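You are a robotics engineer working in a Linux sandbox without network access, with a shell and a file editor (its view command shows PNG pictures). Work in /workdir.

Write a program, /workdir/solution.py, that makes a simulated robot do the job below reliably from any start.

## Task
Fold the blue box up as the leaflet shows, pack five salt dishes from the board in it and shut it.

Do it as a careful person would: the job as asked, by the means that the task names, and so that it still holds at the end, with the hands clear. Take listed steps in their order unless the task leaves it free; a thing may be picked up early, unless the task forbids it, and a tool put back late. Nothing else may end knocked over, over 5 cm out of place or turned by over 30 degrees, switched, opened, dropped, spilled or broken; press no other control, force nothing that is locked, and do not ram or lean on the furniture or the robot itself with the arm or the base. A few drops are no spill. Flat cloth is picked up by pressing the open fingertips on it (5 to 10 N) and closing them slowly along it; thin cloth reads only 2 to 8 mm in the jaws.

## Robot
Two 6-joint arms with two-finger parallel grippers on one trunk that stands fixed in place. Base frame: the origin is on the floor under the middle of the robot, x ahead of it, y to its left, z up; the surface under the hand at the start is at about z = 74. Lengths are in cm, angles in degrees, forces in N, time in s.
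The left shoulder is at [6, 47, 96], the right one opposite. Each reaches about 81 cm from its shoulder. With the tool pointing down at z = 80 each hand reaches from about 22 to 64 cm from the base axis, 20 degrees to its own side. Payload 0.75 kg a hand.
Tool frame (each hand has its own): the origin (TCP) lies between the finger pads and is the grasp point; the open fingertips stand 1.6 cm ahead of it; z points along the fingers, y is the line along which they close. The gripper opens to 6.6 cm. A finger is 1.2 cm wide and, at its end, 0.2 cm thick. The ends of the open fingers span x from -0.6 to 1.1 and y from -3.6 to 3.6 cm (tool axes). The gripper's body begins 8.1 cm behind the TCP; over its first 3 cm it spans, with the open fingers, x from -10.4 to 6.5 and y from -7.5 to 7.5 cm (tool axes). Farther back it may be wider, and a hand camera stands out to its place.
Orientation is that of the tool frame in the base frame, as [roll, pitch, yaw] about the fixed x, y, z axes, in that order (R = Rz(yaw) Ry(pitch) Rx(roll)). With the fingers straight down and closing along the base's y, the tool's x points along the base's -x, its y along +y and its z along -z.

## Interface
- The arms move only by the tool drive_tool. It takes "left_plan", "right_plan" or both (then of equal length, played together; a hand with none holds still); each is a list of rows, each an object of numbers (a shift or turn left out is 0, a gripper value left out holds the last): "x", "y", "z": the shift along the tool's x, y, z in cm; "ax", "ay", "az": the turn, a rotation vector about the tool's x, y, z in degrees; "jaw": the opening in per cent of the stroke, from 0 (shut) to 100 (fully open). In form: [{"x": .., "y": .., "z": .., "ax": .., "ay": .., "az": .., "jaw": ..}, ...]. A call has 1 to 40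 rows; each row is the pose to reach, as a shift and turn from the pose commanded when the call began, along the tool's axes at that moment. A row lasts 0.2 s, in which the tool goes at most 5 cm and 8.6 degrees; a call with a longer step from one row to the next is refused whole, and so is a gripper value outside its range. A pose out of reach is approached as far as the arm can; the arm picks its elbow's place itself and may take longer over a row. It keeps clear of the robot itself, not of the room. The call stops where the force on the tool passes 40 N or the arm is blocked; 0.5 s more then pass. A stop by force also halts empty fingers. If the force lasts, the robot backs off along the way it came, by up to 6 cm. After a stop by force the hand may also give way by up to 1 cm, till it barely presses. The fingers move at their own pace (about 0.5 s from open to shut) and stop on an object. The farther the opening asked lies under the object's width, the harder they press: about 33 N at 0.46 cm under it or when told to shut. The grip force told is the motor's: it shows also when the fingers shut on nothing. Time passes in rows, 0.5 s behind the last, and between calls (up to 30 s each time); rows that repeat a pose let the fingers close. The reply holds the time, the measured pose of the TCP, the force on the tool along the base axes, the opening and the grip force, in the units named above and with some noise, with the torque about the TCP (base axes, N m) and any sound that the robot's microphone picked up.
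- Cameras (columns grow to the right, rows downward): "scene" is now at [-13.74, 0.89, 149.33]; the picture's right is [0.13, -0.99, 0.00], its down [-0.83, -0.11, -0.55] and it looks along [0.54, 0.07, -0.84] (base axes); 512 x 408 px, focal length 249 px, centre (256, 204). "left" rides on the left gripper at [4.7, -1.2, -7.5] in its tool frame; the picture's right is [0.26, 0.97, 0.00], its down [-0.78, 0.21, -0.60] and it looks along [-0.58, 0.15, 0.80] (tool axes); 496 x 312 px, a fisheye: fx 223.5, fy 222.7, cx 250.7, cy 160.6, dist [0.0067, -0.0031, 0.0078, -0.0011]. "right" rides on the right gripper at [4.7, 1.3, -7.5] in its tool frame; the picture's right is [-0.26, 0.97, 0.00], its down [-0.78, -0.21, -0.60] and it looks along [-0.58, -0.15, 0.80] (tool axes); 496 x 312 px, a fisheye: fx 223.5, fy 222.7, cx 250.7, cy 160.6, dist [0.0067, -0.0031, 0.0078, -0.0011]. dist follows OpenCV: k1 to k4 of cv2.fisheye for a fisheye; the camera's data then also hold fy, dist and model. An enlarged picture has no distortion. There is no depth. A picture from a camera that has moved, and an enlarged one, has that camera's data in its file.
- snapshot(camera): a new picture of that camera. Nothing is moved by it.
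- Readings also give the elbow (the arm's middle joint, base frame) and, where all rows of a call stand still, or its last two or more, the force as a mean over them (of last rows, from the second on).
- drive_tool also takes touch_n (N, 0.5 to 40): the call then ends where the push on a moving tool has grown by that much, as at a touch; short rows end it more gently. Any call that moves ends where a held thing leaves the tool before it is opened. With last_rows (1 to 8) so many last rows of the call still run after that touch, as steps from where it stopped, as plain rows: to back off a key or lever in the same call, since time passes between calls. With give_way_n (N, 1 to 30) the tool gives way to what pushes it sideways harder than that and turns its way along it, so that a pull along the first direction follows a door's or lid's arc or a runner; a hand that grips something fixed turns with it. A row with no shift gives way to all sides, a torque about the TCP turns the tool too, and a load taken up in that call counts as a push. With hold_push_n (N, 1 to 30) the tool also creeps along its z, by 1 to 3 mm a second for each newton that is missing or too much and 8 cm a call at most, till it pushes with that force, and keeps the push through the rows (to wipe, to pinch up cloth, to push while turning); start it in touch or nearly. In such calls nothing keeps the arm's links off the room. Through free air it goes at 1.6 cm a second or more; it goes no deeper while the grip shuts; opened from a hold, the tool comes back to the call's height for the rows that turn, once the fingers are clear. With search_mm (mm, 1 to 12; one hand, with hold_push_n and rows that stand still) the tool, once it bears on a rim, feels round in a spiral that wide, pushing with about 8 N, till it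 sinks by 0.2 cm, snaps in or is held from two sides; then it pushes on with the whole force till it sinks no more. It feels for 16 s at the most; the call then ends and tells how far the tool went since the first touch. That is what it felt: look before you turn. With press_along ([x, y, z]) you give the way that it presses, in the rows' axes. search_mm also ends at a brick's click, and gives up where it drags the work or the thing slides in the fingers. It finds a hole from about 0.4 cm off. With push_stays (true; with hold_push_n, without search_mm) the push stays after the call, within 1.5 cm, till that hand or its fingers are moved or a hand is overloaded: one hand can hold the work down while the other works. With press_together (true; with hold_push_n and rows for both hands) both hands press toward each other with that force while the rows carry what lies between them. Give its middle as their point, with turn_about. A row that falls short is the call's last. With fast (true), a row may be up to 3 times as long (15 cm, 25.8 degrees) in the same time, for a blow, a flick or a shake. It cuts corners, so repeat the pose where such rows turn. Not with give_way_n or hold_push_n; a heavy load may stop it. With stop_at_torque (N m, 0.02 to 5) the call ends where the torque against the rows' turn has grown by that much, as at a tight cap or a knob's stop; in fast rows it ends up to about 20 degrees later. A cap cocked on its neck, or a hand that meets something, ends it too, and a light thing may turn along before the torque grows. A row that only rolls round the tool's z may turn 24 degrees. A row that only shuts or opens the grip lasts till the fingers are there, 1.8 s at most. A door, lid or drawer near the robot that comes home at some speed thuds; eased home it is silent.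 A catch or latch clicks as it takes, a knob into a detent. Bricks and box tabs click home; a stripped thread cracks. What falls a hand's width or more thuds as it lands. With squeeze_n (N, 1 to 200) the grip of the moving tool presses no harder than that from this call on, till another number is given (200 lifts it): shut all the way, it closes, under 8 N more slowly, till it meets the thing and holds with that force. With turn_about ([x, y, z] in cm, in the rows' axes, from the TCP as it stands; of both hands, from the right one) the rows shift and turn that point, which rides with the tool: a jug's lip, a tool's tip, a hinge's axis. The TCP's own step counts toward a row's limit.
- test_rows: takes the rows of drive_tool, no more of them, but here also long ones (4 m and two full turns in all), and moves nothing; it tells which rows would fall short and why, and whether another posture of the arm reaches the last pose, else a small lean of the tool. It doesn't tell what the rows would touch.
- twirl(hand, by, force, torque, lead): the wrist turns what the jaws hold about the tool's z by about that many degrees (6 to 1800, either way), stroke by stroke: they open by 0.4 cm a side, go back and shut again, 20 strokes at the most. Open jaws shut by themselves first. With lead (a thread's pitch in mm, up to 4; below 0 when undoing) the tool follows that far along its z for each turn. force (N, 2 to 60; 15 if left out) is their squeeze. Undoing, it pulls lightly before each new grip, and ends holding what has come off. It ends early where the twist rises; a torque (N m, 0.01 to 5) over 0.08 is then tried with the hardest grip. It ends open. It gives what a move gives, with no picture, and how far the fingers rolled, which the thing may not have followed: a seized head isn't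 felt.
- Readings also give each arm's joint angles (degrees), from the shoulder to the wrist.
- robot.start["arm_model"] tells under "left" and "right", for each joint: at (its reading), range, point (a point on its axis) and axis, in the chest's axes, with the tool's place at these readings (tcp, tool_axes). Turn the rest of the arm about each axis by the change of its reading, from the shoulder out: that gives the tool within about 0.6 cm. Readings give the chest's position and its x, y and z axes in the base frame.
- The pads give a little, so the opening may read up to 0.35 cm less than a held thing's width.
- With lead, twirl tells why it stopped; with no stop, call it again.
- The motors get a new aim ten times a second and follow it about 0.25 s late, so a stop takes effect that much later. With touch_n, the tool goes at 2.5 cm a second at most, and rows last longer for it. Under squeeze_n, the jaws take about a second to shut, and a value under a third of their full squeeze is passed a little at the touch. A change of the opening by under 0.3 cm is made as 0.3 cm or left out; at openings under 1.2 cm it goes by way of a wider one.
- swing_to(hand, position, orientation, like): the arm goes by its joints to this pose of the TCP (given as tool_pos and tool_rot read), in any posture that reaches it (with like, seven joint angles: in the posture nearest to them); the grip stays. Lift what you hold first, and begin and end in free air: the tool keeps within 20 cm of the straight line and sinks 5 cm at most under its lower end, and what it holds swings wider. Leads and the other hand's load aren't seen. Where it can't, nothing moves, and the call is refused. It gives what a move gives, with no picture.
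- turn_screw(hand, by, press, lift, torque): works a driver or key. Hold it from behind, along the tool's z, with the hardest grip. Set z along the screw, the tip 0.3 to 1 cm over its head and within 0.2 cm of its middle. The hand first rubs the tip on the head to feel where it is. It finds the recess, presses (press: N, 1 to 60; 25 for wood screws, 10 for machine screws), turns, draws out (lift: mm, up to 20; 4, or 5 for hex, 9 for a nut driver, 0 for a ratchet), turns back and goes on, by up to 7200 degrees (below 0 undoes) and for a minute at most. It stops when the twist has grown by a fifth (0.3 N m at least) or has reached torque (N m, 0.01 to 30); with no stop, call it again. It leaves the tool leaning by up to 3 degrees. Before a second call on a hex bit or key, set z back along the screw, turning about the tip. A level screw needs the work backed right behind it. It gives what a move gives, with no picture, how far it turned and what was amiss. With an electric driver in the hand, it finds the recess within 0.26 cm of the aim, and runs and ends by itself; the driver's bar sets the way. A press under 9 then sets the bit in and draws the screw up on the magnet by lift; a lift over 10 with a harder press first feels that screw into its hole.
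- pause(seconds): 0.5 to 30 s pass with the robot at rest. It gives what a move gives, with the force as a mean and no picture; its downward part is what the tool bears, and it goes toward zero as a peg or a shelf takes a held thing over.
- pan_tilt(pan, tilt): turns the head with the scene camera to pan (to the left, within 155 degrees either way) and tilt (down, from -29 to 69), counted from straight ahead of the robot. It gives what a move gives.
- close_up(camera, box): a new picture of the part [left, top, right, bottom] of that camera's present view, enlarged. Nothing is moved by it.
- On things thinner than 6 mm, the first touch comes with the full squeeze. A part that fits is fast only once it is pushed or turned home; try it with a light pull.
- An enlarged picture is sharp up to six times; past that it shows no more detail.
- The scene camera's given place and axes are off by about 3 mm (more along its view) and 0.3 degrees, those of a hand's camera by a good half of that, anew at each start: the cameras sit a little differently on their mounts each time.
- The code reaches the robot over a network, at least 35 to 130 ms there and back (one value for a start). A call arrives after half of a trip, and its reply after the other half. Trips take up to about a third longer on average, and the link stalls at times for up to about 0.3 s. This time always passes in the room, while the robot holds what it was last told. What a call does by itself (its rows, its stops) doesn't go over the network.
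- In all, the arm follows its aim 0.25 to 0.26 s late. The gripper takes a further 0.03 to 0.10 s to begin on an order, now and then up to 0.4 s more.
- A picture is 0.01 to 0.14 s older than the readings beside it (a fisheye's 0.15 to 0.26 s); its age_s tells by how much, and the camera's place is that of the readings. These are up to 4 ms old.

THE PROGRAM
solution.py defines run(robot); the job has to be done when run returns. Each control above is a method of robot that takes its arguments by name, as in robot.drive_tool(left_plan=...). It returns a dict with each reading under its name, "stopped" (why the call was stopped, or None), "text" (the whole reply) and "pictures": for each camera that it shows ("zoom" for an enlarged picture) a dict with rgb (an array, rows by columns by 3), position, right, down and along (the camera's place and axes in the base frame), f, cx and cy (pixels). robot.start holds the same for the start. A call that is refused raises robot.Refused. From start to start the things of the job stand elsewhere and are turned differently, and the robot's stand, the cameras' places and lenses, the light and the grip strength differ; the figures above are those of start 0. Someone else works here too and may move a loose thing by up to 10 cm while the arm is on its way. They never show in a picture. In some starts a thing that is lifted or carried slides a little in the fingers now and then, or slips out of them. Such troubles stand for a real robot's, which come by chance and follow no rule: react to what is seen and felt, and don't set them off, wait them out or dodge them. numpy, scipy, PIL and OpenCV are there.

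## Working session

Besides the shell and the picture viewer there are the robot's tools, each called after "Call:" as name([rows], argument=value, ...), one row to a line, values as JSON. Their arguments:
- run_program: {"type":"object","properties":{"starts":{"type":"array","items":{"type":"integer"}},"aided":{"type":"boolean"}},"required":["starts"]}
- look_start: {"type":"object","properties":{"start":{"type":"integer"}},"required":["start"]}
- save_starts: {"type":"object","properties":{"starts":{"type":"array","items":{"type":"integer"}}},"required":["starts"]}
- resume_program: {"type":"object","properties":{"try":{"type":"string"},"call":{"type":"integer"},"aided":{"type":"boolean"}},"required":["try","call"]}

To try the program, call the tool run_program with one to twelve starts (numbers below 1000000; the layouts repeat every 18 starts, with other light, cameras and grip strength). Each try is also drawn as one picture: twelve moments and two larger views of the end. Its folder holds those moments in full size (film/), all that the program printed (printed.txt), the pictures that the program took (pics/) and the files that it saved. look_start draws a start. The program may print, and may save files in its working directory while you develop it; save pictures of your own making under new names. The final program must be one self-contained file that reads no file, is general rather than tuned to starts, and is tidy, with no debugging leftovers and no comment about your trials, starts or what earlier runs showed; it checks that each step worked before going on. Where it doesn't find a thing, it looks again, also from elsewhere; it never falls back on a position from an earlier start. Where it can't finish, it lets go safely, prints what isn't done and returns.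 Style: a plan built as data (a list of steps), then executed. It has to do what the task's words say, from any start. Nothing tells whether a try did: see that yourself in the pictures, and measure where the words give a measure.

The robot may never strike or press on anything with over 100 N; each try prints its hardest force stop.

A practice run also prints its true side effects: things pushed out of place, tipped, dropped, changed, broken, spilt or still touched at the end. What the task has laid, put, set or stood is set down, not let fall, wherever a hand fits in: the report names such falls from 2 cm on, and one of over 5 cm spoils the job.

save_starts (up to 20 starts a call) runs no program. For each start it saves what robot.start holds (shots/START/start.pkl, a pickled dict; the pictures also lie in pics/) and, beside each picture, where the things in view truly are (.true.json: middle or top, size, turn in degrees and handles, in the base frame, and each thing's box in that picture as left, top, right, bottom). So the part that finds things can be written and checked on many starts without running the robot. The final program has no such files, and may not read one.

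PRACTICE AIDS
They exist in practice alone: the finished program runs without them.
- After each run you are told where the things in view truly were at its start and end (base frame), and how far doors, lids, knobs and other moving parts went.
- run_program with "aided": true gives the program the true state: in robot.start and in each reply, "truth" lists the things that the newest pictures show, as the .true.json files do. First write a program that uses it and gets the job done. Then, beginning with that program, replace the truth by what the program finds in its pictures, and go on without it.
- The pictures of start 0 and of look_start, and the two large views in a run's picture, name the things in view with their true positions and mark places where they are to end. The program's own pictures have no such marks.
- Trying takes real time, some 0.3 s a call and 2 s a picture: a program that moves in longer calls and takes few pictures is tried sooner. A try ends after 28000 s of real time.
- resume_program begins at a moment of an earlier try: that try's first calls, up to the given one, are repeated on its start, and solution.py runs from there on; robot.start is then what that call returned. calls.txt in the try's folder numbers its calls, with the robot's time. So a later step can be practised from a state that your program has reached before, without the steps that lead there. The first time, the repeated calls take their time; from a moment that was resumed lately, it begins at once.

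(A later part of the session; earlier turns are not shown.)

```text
truly, at the start (base frame, cm): blue box middle [32.8, -27.5, 74.1], turned -71.0 degrees; salt dish middle [31.7, 6.1, 76.4], turned 66.0 degrees; blue box inside top [32.9, -27.4, 74.3], turned -71.0 degrees; salt dish middle [45.8, 8.2, 76.4], turned 66.0 degrees; salt dish middle [46.4, -0.4, 76.4], turned 66.0 degrees; salt dish middle [38.4, 11.4, 76.4], turned 66.0 degrees; salt dish middle [39.1, 2.8, 76.4], turned 66.0 degrees; board middle [40.6, 6.3, 74.6], turned 66.0 degrees; blue box left back ear middle [35.6, -10.6, 74.1], turned to 0.0 degrees (shut 90.0, open 0.0); blue box left lid wing middle [43.4, -9.0, 74.1], turned to 0.0 degrees (shut 90.0, open 0.0); blue box back wall middle [40.5, -24.9, 74.1], turned to -0.0 degrees (shut 90.0, open 0.0); blue box right back ear middle [45.2, -39.2, 74.1], turned to 0.0 degrees (shut 90.0, open 0.0); blue box left side middle [27.9, -13.2, 74.1], turned to 0.0 degrees (shut 90.0, open 0.0); blue box right lid wing middle [52.4, -35.8, 74.1], turned to 0.0 degrees (shut 90.0, open 0.0); blue box lid middle [47.7, -22.5, 74.1], turned to -0.0 degrees (shut 90.0, open 0.0); blue box right side middle [37.6, -41.8, 74.1], turned to 0.0 degrees (shut 90.0, open 0.0)
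truly, at the end (base frame, cm): blue box inside top [34.9, -13.6, 74.3], turned -179.0 degrees; orange t-shirt middle [56.4, 33.2, 77.2], its own corners (two of the hem, then the upper outer ends) [[55.9, 41.1, 74.1], [56.9, 33.9, 74.1], [46.6, 28.2, 74.1], [64.1, 38.7, 74.1]], the middle of its top edge [54.2, 24.8, 74.5], 21% lying open; blue box back wall middle [35.0, -19.7, 76.1], turned to 87.0 degrees (shut 90.0, open 0.0); blue box lid middle [34.9, -14.1, 77.7], turned to 96.3 degrees (shut 90.0, open 0.0); blue box right lid wing middle [22.3, -14.2, 76.3], turned to 91.9 degrees (shut 90.0, open 0.0); blue box left side middle [48.0, -13.1, 76.1], turned to 90.9 degrees (shut 90.0, open 0.0); blue box right side middle [21.8, -13.7, 76.1], turned to 91.6 degrees (shut 90.0, open 0.0); blue box wall top middle [34.8, -7.6, 78.0], turned to 91.2 degrees (shut 90.0, open 0.0); blue box lid flap middle [34.8, -8.4, 75.9], turned to 83.1 degrees (shut 90.0, open 0.0); blue box inner wall middle [34.8, -7.9, 76.1], turned to 87.8 degrees (shut 90.0, open 0.0); blue box front wall middle [34.8, -7.2, 76.1], turned to 89.2 degrees (shut 90.0, open 0.0)
truly, parts that move: blue box left back ear turns from 90 (shut) to 0 (open) degrees: 0 at the start, -67.1 to 147.8 on the way, 89.3 at the end; blue box left lid wing turns from 90 (shut) to 0 (open) degrees: 0 at the start, -0.1 to 152.8 on the way, 90.7 at the end; blue box back wall turns from 90 (shut) to 0 (open) degrees: -0 at the start, -0.4 to 90.6 on the way, 87 at the end; blue box right back ear turns from 90 (shut) to 0 (open) degrees: 0 at the start, -78.9 to 150.7 on the way, 89.4 at the end; blue box left side turns from 90 (shut) to 0 (open) degrees: 0 at the start, -0.1 to 156.9 on the way, 90.9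 at the end; blue box right lid wing turns from 90 (shut) to 0 (open) degrees: 0 at the start, -1.6 to 155 on the way, 91.9 at the end; blue box lid turns from 90 (shut) to 0 (open) degrees: -0 at the start, -0.2 to 96.3 on the way, 96.3 at the end; blue box right side turns from 90 (shut) to 0 (open) degrees: 0 at the start, 0 to 160.9 on the way, 91.6 at the end
The box is folded, packed and shut.

start 130: the program ran to its end; ended at 1416 s after 633 calls; force stops 1, the hardest at 40 N; side effects: none; picture: runs/130_start130/film.png
truly, at the start (base frame, cm): blue box middle [42.8, -25.9, 74.1], turned -77.0 degrees; salt dish middle [62.4, 6.3, 76.4], turned -91.0 degrees; blue box inside top [42.9, -25.9, 74.3], turned -77.0 degrees; salt dish middle [46.4, 6.6, 76.4], turned -91.0 degrees; salt dish middle [58.2, -1.2, 76.4], turned -91.0 degrees; salt dish middle [54.4, 6.5, 76.4], turned -91.0 degrees; salt dish middle [50.2, -1.1, 76.4], turned -91.0 degrees; blue box front wall middle [34.8, -27.8, 74.1], turned to -0.0 degrees (shut 90.0, open 0.0); blue box wall top middle [32.6, -28.3, 74.1], turned to -0.0 degrees (shut 90.0, open 0.0); blue box inner wall middle [30.4, -28.8, 74.1], turned to 0.0 degrees (shut 90.0, open 0.0); blue box left front ear middle [31.4, -13.1, 74.1], turned to 0.0 degrees (shut 90.0, open 0.0); blue box left side middle [39.4, -11.2, 74.1], turned to 0.0 degrees (shut 90.0, open 0.0); board middle [54.3, 2.7, 74.6], turned -91.0 degrees; blue box back wall middle [50.7, -24.1, 74.1], turned to -0.0 degrees (shut 90.0, open 0.0); blue box left back ear middle [47.3, -9.5, 74.1], turned to 0.0 degrees (shut 90.0, open 0.0); blue box right front ear middle [38.1, -42.5, 74.1], turned to 0.0 degrees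 (shut 90.0, open 0.0)
truly, at the end (base frame, cm): blue box middle [35.9, -15.0, 74.1], turned -178.0 degrees; blue box inside top [35.9, -15.2, 74.3], turned -178.0 degrees; blue box back wall middle [36.1, -21.3, 76.1], turned to 86.8 degrees (shut 90.0, open 0.0); blue box lid middle [35.9, -15.8, 77.9], turned to 94.3 degrees (shut 90.0, open 0.0); orange t-shirt middle [66.4, 33.2, 77.2], its own corners (two of the hem, then the upper outer ends) [[65.9, 41.1, 74.1], [66.8, 33.9, 74.1], [56.6, 28.3, 74.1], [74.1, 38.7, 74.1]], the middle of its top edge [64.2, 24.8, 74.5], 21% lying open; blue box right lid wing middle [23.2, -16.0, 76.5], turned to 91.6 degrees (shut 90.0, open 0.0); blue box right side middle [22.8, -15.5, 76.1], turned to 91.8 degrees (shut 90.0, open 0.0); blue box left side middle [49.0, -14.6, 76.1], turned to 90.4 degrees (shut 90.0, open 0.0); blue box lid flap middle [35.7, -10.0, 76.3], turned to 85.0 degrees (shut 90.0, open 0.0); blue box wall top middle [35.6, -9.2, 78.1], turned to 90.0 degrees (shut 90.0, open 0.0); blue box inner wall middle [35.7, -9.6, 76.2], turned to 89.0 degrees (shut 90.0, open 0.0); blue box front wall middle [35.6, -8.9, 76.1], turned to 89.2 degrees (shut 90.0, open 0.0); blue box right front ear middle [25.0, -9.6, 76.0], turned to 89.5 degrees (shut 90.0, open 0.0)
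truly, parts that move: blue box front wall turns from 90 (shut) to 0 (open) degrees: -0 at the start, -0.1 to 90.9 on the way, 89.2 at the end; blue box wall top turns from 90 (shut) to 0 (open) degrees: -0 at the start, -0 to 98.9 on the way, 90 at the end; blue box inner wall turns from 90 (shut) to 0 (open) degrees: 0 at the start, -0.2 to 109.3 on the way, 89 at the end; blue box left front ear turns from 90 (shut) to 0 (open) degrees: 0 at the start, -69.1 to 152 on the way, 89.5 at the end; blue box left side turns from 90 (shut) to 0 (open) degrees: 0 at the start, -0.1 to 157.5 on the way, 90.4 at the end; blue box back wall turns from 90 (shut) to 0 (open) degrees: -0 at the start, -1.1 to 90.6 on the way, 86.8 at the end; blue box left back ear turns from 90 (shut) to 0 (open) degrees: 0 at the start, -69.1 to 143 on the way, 89.3 at the end; blue box right front ear turns from 90 (shut) to 0 (open) degrees: 0 at the start, -78.9 to 150.7 on the way, 89.5 at the end
The box is folded, packed and shut.

start 131: the program ran to its end; ended at 1315 s after 592 calls; force stops 1, the hardest at 40 N; side effects: none; picture: runs/130_start131/film.png
truly, at the start (base frame, cm): blue box middle [34.4, -12.7, 74.1], turned -69.0 degrees; salt dish middle [37.8, 14.0, 76.4], turned -90.0 degrees; blue box inside top [34.6, -12.6, 74.3], turned -69.0 degrees; salt dish middle [41.8, 21.5, 76.4], turned -90.0 degrees; salt dish middle [49.8, 21.5, 76.4], turned -90.0 degrees; salt dish middle [45.8, 13.9, 76.4], turned -90.0 degrees; salt dish middle [33.8, 21.6, 76.4], turned -90.0 degrees; blue box back wall middle [42.0, -9.7, 74.1], turned to -0.0 degrees (shut 90.0, open 0.0); blue box front wall middle [26.9, -15.7, 74.1], turned to -0.0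 degrees (shut 90.0, open 0.0); blue box left side middle [28.9, 1.4, 74.1], turned to 0.0 degrees (shut 90.0, open 0.0); blue box wall top middle [24.7, -16.5, 74.1], turned to -0.0 degrees (shut 90.0, open 0.0); blue box left back ear middle [36.4, 4.3, 74.1], turned to 0.0 degrees (shut 90.0, open 0.0); blue box inner wall middle [22.7, -17.3, 74.1], turned to 0.0 degrees (shut 90.0, open 0.0); blue box lid middle [49.1, -7.0, 74.1], turned to -0.0 degrees (shut 90.0, open 0.0); blue box left front ear middle [21.2, -1.7, 74.1], turned to 0.0 degrees (shut 90.0, open 0.0); blue box left lid wing middle [44.2, 6.3, 74.1], turned to 0.0 degrees (shut 90.0, open 0.0)
truly, at the end (base frame, cm): blue box inside top [34.5, -12.9, 74.3], turned -178.0 degrees; orange t-shirt middle [56.4, 48.2, 77.2], its own corners (two of the hem, then the upper outer ends) [[55.9, 56.1, 74.1], [56.9, 48.9, 74.1], [46.6, 43.2, 74.1], [64.1, 53.7, 74.1]], the middle of its top edge [54.2, 39.8, 74.5], 21% lying open; blue box back wall middle [34.8, -19.0, 76.1], turned to 87.0 degrees (shut 90.0, open 0.0); board middle [41.8, 17.7, 74.6], turned -90.0 degrees; blue box lid middle [34.5, -13.4, 77.7], turned to 96.3 degrees (shut 90.0, open 0.0); blue box right lid wing middle [21.8, -13.8, 76.3], turned to 90.0 degrees (shut 90.0, open 0.0); blue box right side middle [21.4, -13.2, 76.1], turned to 91.8 degrees (shut 90.0, open 0.0); blue box left side middle [47.6, -12.1, 76.1], turned to 91.8 degrees (shut 90.0, open 0.0); blue box wall top middle [34.2, -6.8, 78.1], turned to 84.9 degrees (shut 90.0, open 0.0); blue box lid flap middle [34.3, -7.7, 75.9], turned to 83.1 degrees (shut 90.0, open 0.0); blue box inner wall middle [34.3, -7.2, 76.2], turned to 94.0 degrees (shut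 90.0, open 0.0); blue box front wall middle [34.2, -6.5, 76.1], turned to 89.2 degrees (shut 90.0, open 0.0)
truly, parts that move: blue box back wall turns from 90 (shut) to 0 (open) degrees: -0 at the start, -0.3 to 90.6 on the way, 87 at the end; blue box front wall turns from 90 (shut) to 0 (open) degrees: -0 at the start, -0.1 to 90.9 on the way, 89.2 at the end; blue box left side turns from 90 (shut) to 0 (open) degrees: 0 at the start, -0.1 to 155.4 on the way, 91.8 at the end; blue box wall top turns from 90 (shut) to 0 (open) degrees: -0 at the start, -0 to 98.4 on the way, 84.9 at the end; blue box left back ear turns from 90 (shut) to 0 (open) degrees: 0 at the start, -62.2 to 149.6 on the way, 89.4 at the end; blue box inner wall turns from 90 (shut) to 0 (open) degrees: 0 at the start, -0.1 to 109.7 on the way, 94 at the end; blue box lid turns from 90 (shut) to 0 (open) degrees: -0 at the start, -0.1 to 96.3 on the way, 96.3 at the end; blue box left front ear turns from 90 (shut) to 0 (open) degrees: 0 at the start, -62.3 to 148.4 on the way, 89.5 at the end
The box is folded, packed and shut.

start 132: the program ran to its end; ended at 1411 s after 626 calls; force stops 1, the hardest at 40 N; side effects: none; picture: runs/130_start132/film.png
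truly, at the start (base frame, cm): blue box middle [30.4, -13.4, 74.1], turned -92.0 degrees; salt dish middle [44.9, 16.2, 76.4], turned 2.0 degrees; blue box inside top [30.6, -13.4, 74.3], turned -92.0 degrees; salt dish middle [44.6, 24.2, 76.4], turned 2.0 degrees; salt dish middle [45.2, 8.2, 76.4], turned 2.0 degrees; salt dish middle [52.3, 20.5, 76.4], turned 2.0 degrees; salt dish middle [52.7, 12.5, 76.4], turned 2.0 degrees; board middle [48.7, 16.3, 74.6], turned 2.0 degrees; blue box back wall middle [38.5, -13.6, 74.1], turned to -0.0 degrees (shut 90.0, open 0.0); blue box left side middle [30.8, 1.7, 74.1], turned to 0.0 degrees (shut 90.0, open 0.0); blue box left back ear middle [38.9, 1.4, 74.1], turned to 0.0 degrees (shut 90.0, open 0.0); blue box front wall middle [22.3, -13.2, 74.1], turned to -0.0 degrees (shut 90.0, open 0.0); blue box lid middle [46.1, -13.8, 74.1], turned to -0.0 degrees (shut 90.0, open 0.0); blue box left lid wing middle [46.8, 0.3, 74.1], turned to 0.0 degrees (shut 90.0, open 0.0); blue box left front ear middle [22.6, 1.9, 74.1], turned to 0.0 degrees (shut 90.0, open 0.0); blue box wall top middle [20.0, -13.1, 74.1], turned to -0.0 degrees (shut 90.0, open 0.0)
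truly, at the end (base frame, cm): blue box inside top [35.8, -14.7, 74.3], turned -177.0 degrees; orange t-shirt middle [56.4, 43.2, 77.2], its own corners (two of the hem, then the upper outer ends) [[55.9, 51.1, 74.1], [56.8, 43.9, 74.1], [46.6, 38.3, 74.1], [64.1, 48.7, 74.1]], the middle of its top edge [54.2, 34.8, 74.5], 21% lying open; blue box back wall middle [36.1, -20.8, 76.1], turned to 87.0 degrees (shut 90.0, open 0.0); blue box lid middle [35.8, -15.2, 77.8], turned to 95.9 degrees (shut 90.0, open 0.0); board middle [48.7, 16.3, 74.6], turned 2.0 degrees; blue box right lid wing middle [23.1, -15.7, 76.3], turned to 89.9 degrees (shut 90.0, open 0.0); blue box right side middle [22.7, -15.1, 76.1], turned to 91.8 degrees (shut 90.0, open 0.0); blue box left side middle [48.9, -13.9, 76.1], turned to 90.6 degrees (shut 90.0, open 0.0); blue box wall top middle [35.5, -8.7, 78.1], turned to 89.3 degrees (shut 90.0, open 0.0); blue box lid flap middle [35.5, -9.5, 75.9], turned to 83.4 degrees (shut 90.0, open 0.0); blue box inner wall middle [35.5, -9.1, 76.2], turned to 89.7 degrees (shut 90.0, open 0.0); blue box front wall middle [35.5, -8.4, 76.1], turned to 89.2 degrees (shut 90.0, open 0.0)
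truly, parts that move: blue box back wall turns from 90 (shut) to 0 (open) degrees: -0 at the start, -0.2 to 90.6 on the way, 87 at the end; blue box left side turns from 90 (shut) to 0 (open) degrees: 0 at the start, -0.1 to 159 on the way, 90.6 at the end; blue box left back ear turns from 90 (shut) to 0 (open) degrees: 0 at the start, -73.7 to 144.6 on the way, 89.3 at the end; blue box front wall turns from 90 (shut) to 0 (open) degrees: -0 at the start, -0.1 to 90.9 on the way, 89.2 at the end; blue box lid turns from 90 (shut) to 0 (open) degrees: -0 at the start, -0.4 to 96 on the way, 95.9 at the end; blue box left lid wing turns from 90 (shut) to 0 (open) degrees: 0 at the start, -0.7 to 154.2 on the way, 90.3 at the end; blue box left front ear turns from 90 (shut) to 0 (open) degrees: 0 at the start, -73.8 to 124.3 on the way, 89.5 at the end; blue box wall top turns from 90 (shut) to 0 (open) degrees: -0 at the start, -0 to 98.9 on the way, 89.3 at the end
The box is folded, packed and shut.

start 133: the program ran to its end; ended at 1377 s after 608 calls; force stops 2, the hardest at 40 N; side effects: none; picture: runs/130_start133/film.png
truly, at the start (base frame, cm): blue box middle [38.5, -24.3, 74.1], turned -105.0 degrees; salt dish middle [40.5, 4.0, 76.4], turned 4.0 degrees; blue box inside top [38.6, -24.4, 74.3], turned -105.0 degrees; salt dish middle [47.3, 16.4, 76.4], turned 4.0 degrees; salt dish middle [39.4, 19.9, 76.4], turned 4.0 degrees; salt dish middle [39.9, 11.9, 76.4], turned 4.0 degrees; salt dish middle [47.8, 8.5, 76.4], turned 4.0 degrees; blue box left side middle [42.3, -9.7, 74.1], turned to 0.0 degrees (shut 90.0, open 0.0); blue box left front ear middle [34.4, -7.6, 74.1], turned to 0.0 degrees (shut 90.0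, open 0.0); blue box front wall middle [30.6, -22.2, 74.1], turned to -0.0 degrees (shut 90.0, open 0.0); blue box wall top middle [28.4, -21.6, 74.1], turned to -0.0 degrees (shut 90.0, open 0.0); blue box left back ear middle [50.1, -11.8, 74.1], turned to 0.0 degrees (shut 90.0, open 0.0); blue box back wall middle [46.3, -26.4, 74.1], turned to -0.0 degrees (shut 90.0, open 0.0); blue box inner wall middle [26.2, -21.1, 74.1], turned to 0.0 degrees (shut 90.0, open 0.0); blue box left lid wing middle [57.5, -14.8, 74.1], turned to 0.0 degrees (shut 90.0, open 0.0); blue box lid middle [53.7, -28.4, 74.1], turned to -0.0 degrees (shut 90.0, open 0.0)
truly, at the end (base frame, cm): blue box middle [35.1, -13.5, 74.1], turned -178.0 degrees; blue box inside top [35.1, -13.7, 74.3], turned -178.0 degrees; orange t-shirt middle [61.4, 38.2, 77.2], its own corners (two of the hem, then the upper outer ends) [[60.9, 46.1, 74.1], [61.9, 38.9, 74.1], [51.6, 33.2, 74.1], [69.1, 43.7, 74.1]], the middle of its top edge [59.2, 29.8, 74.5], 21% lying open; blue box back wall middle [35.3, -19.8, 76.1], turned to 86.9 degrees (shut 90.0, open 0.0); blue box lid middle [35.1, -14.2, 77.8], turned to 95.6 degrees (shut 90.0, open 0.0); blue box right lid wing middle [22.5, -14.5, 76.4], turned to 92.8 degrees (shut 90.0, open 0.0); blue box left lid wing middle [47.8, -13.6, 76.4], turned to 89.2 degrees (shut 90.0, open 0.0); blue box right side middle [22.0, -14.0, 76.1], turned to 91.8 degrees (shut 90.0, open 0.0); blue box left side middle [48.2, -13.1, 76.1], turned to 91.2 degrees (shut 90.0, open 0.0); board middle [43.7, 12.5, 74.6], turned 3.0 degrees; blue box lid flap middle [34.9, -8.5, 76.0], turned to 83.8 degrees (shut 90.0, open 0.0); blue box wall top middle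 [34.9, -7.7, 78.1], turned to 90.2 degrees (shut 90.0, open 0.0); blue box inner wall middle [34.9, -8.1, 76.2], turned to 88.8 degrees (shut 90.0, open 0.0); blue box front wall middle [34.9, -7.4, 76.1], turned to 89.2 degrees (shut 90.0, open 0.0); blue box right front ear middle [24.2, -8.0, 76.0], turned to 89.5 degrees (shut 90.0, open 0.0)
truly, parts that move: blue box left side turns from 90 (shut) to 0 (open) degrees: 0 at the start, 0 to 159.7 on the way, 91.2 at the end; blue box left front ear turns from 90 (shut) to 0 (open) degrees: 0 at the start, -76.2 to 144.1 on the way, 89.5 at the end; blue box front wall turns from 90 (shut) to 0 (open) degrees: -0 at the start, -0.1 to 90.8 on the way, 89.2 at the end; blue box wall top turns from 90 (shut) to 0 (open) degrees: -0 at the start, -0 to 98.9 on the way, 90.2 at the end; blue box left back ear turns from 90 (shut) to 0 (open) degrees: 0 at the start, -76.1 to 145.5 on the way, 89.3 at the end; blue box back wall turns from 90 (shut) to 0 (open) degrees: -0 at the start, -0.4 to 90.6 on the way, 86.9 at the end; blue box inner wall turns from 90 (shut) to 0 (open) degrees: 0 at the start, -0.2 to 107.3 on the way, 88.8 at the end; blue box left lid wing turns from 90 (shut) to 0 (open) degrees: 0 at the start, 0 to 151.5 on the way, 89.2 at the end
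The box is folded, packed and shut.

start 134: the program ran to its end; ended at 1342 s after 625 calls; force stops 1, the hardest at 40 N; side effects: none; picture: runs/130_start134/film.png
truly, at the start (base frame, cm): blue box middle [35.4, -13.8, 74.1], turned -86.0 degrees; salt dish middle [46.4, 22.6, 76.4], turned -100.0 degrees; blue box inside top [35.6, -13.8, 74.3], turned -86.0 degrees; salt dish middle [33.2, 17.3, 76.4], turned -100.0 degrees; salt dish middle [38.5, 24.0, 76.4], turned -100.0 degrees; salt dish middle [41.1, 15.8, 76.4], turned -100.0 degrees; salt dish middle [30.6, 25.5, 76.4], turned -100.0 degrees; board middle [37.8, 20.3, 74.6], turned -100.0 degrees; orange t-shirt middle [56.4, 48.2, 77.2], its own corners (two of the hem, then the upper outer ends) [[55.9, 56.1, 74.1], [56.9, 48.9, 74.1], [46.6, 43.2, 74.1], [64.1, 53.7, 74.1]], the middle of its top edge [54.2, 39.8, 74.5], 21% lying open; blue box left back ear middle [42.3, 1.9, 74.1], turned to 0.0 degrees (shut 90.0, open 0.0); blue box left front ear middle [26.0, 0.6, 74.1], turned to 0.0 degrees (shut 90.0, open 0.0); blue box front wall middle [27.3, -14.4, 74.1], turned to -0.0 degrees (shut 90.0, open 0.0); blue box left lid wing middle [50.3, 1.6, 74.1], turned to 0.0 degrees (shut 90.0, open 0.0); blue box wall top middle [25.0, -14.6, 74.1], turned to -0.0 degrees (shut 90.0, open 0.0); blue box left side middle [34.2, 1.3, 74.1], turned to 0.0 degrees (shut 90.0, open 0.0); blue box inner wall middle [22.8, -14.8, 74.1], turned to 0.0 degrees (shut 90.0, open 0.0)
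truly, at the end (base frame, cm): blue box middle [35.6, -14.5, 74.1], turned -177.0 degrees; blue box inside top [35.6, -14.6, 74.3], turned -177.0 degrees; orange t-shirt middle [56.4, 48.2, 77.2], its own corners (two of the hem, then the upper outer ends) [[55.9, 56.1, 74.1], [56.9, 48.9, 74.1], [46.6, 43.2, 74.1], [64.1, 53.7, 74.1]], the middle of its top edge [54.2, 39.8, 74.5], 21% lying open; blue box back wall middle [35.9, -20.7, 76.1], turned to 86.9 degrees (shut 90.0, open 0.0); board middle [37.8, 20.3, 74.6], turned -100.0 degrees; blue box lid middle [35.6, -15.2, 77.9], turned to 94.9 degrees (shut 90.0, open 0.0); blue box right lid wing middle [23.0, -15.6, 76.4], turned to 90.9 degrees (shut 90.0, open 0.0); blue box right side middle [22.5, -15.1, 76.1], turned to 91.6 degrees (shut 90.0, open 0.0); blue box left side middle [48.7, -13.8, 76.1], turned to 90.1 degrees (shut 90.0, open 0.0); blue box lid flap middle [35.4, -9.4, 76.2], turned to 84.4 degrees (shut 90.0, open 0.0); blue box wall top middle [35.3, -8.6, 78.1], turned to 85.4 degrees (shut 90.0, open 0.0); blue box inner wall middle [35.4, -9.0, 76.2], turned to 93.5 degrees (shut 90.0, open 0.0); blue box front wall middle [35.3, -8.3, 76.1], turned to 89.2 degrees (shut 90.0, open 0.0)
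truly, parts that move: blue box left back ear turns from 90 (shut) to 0 (open) degrees: 0 at the start, -72.4 to 144.1 on the way, 89.3 at the end; blue box left front ear turns from 90 (shut) to 0 (open) degrees: 0 at the start, -72.5 to 147.5 on the way, 89.5 at the end; blue box front wall turns from 90 (shut) to 0 (open) degrees: -0 at the start, -0.1 to 90.9 on the way, 89.2 at the end; blue box left lid wing turns from 90 (shut) to 0 (open) degrees: 0 at the start, 0 to 153 on the way, 90.1 at the end; blue box wall top turns from 90 (shut) to 0 (open) degrees: -0 at the start, -0 to 99 on the way, 85.4 at the end; blue box left side turns from 90 (shut) to 0 (open) degrees: 0 at the start, -0.1 to 158.6 on the way, 90.1 at the end; blue box inner wall turns from 90 (shut) to 0 (open) degrees: 0 at the start, -0.2 to 109.5 on the way, 93.5 at the end; blue box right side turns from 90 (shut) to 0 (open) degrees: 0 at the start, 0 to 161 on the way, 91.6 at the end
The box is folded, packed and shut.
```

```bash
cd /workdir && cat > dev/ends.py <<'E'
import cv2,numpy as np,glob,sys
ims=[]
for d in sorted(glob.glob('/workdir/runs/%s_start*'%sys.argv[1])):
    fs=sorted(glob.glob(d+'/pics/*_zoom.png')); best=None
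    for f in fs[-25:]:
        im=cv2.imread(f); b,g,r=[im[...,k].astype(int) for k in range(3)]
        green=((g>r+12)&(g>b+5)&(g>70)).astype(np.uint8); green=cv2.morphologyEx(green,cv2.MORPH_OPEN,np.ones((3,3)))
        n,_,st,_=cv2.connectedComponentsWithStats(green); k=int((st[1:,4]>60).sum())
        if k>=5: best=im
    for im in (best if best is not None else np.zeros((8,8,3),np.uint8),cv2.imread(fs[-1])):
        im=cv2.resize(im,(310,247)); cv2.putText(im,d.split('start')[1],(4,18),0,0.6,(0,0,255),2); ims.append(im)
while len(ims)%6: ims.append(np.zeros_like(ims[0]))
cv2.imwrite('/workdir/v/a.png',np.vstack([np.hstack(ims[i:i+6]) for i in range(0,len(ims),6)]))
E
python3 dev/ends.py 130; cmp solution.py old/solution_130.py && echo same
```

```text
same
```

View /workdir/v/a.png

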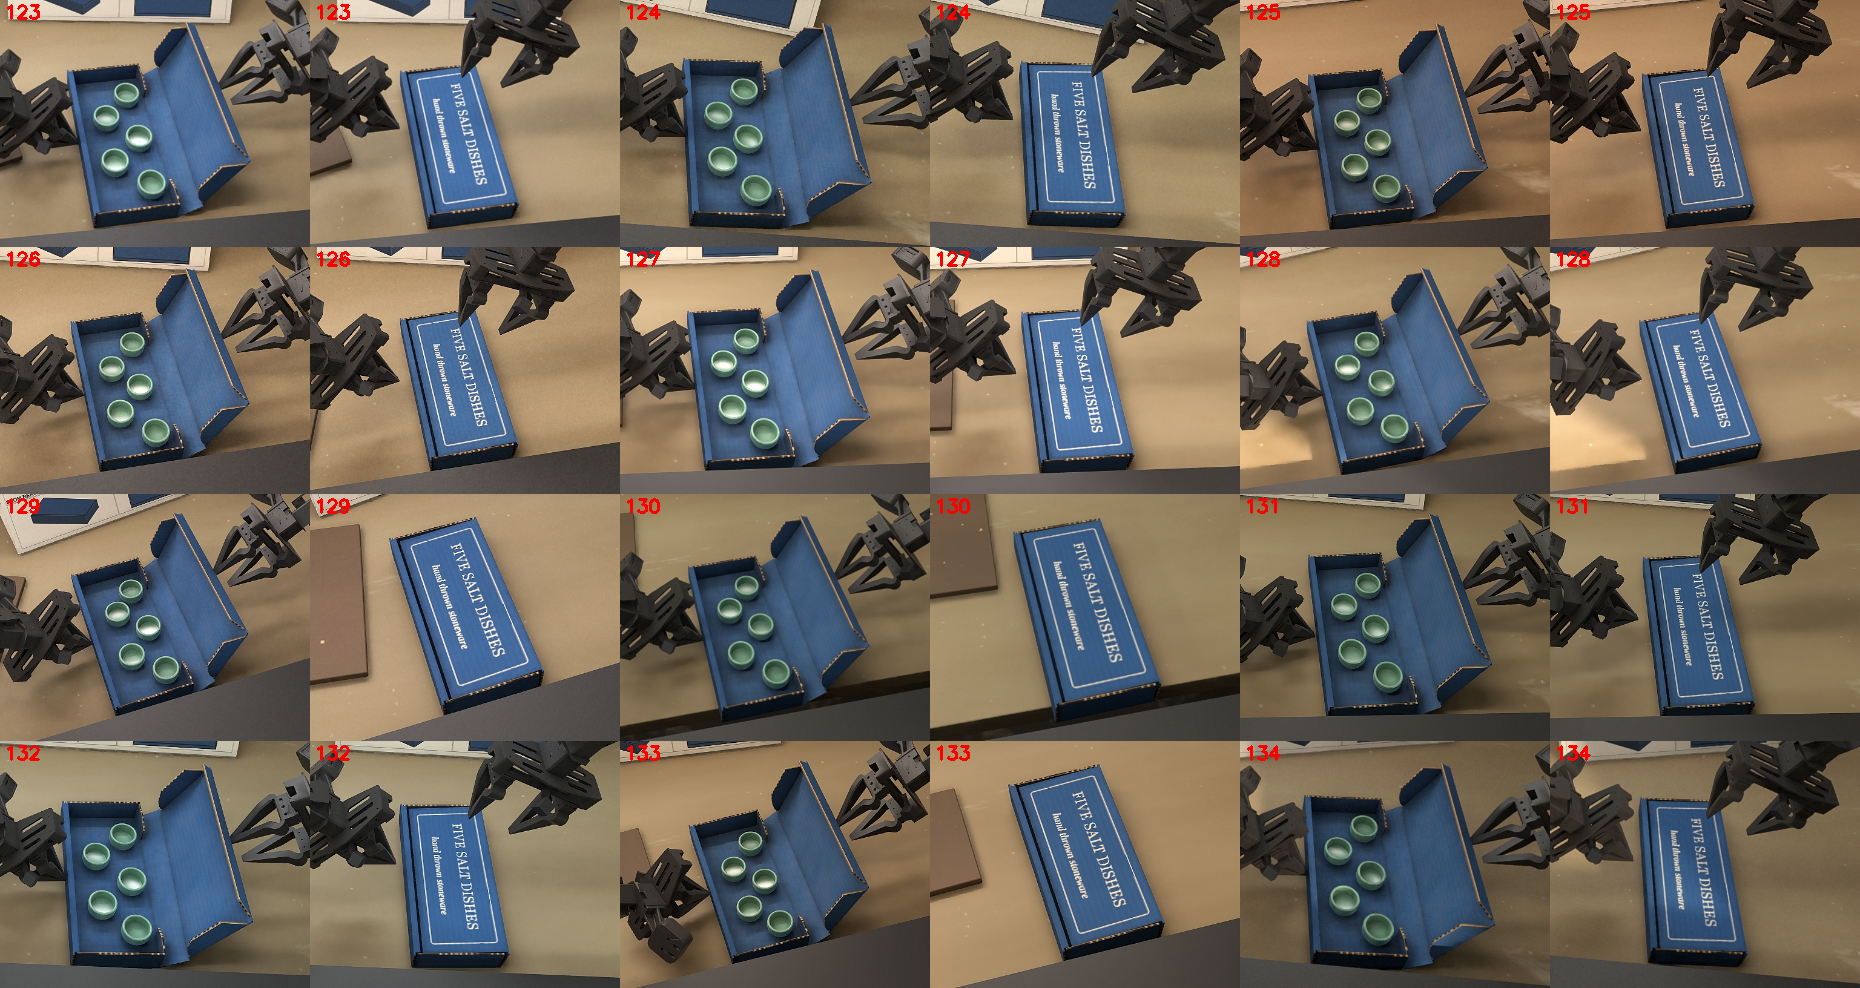

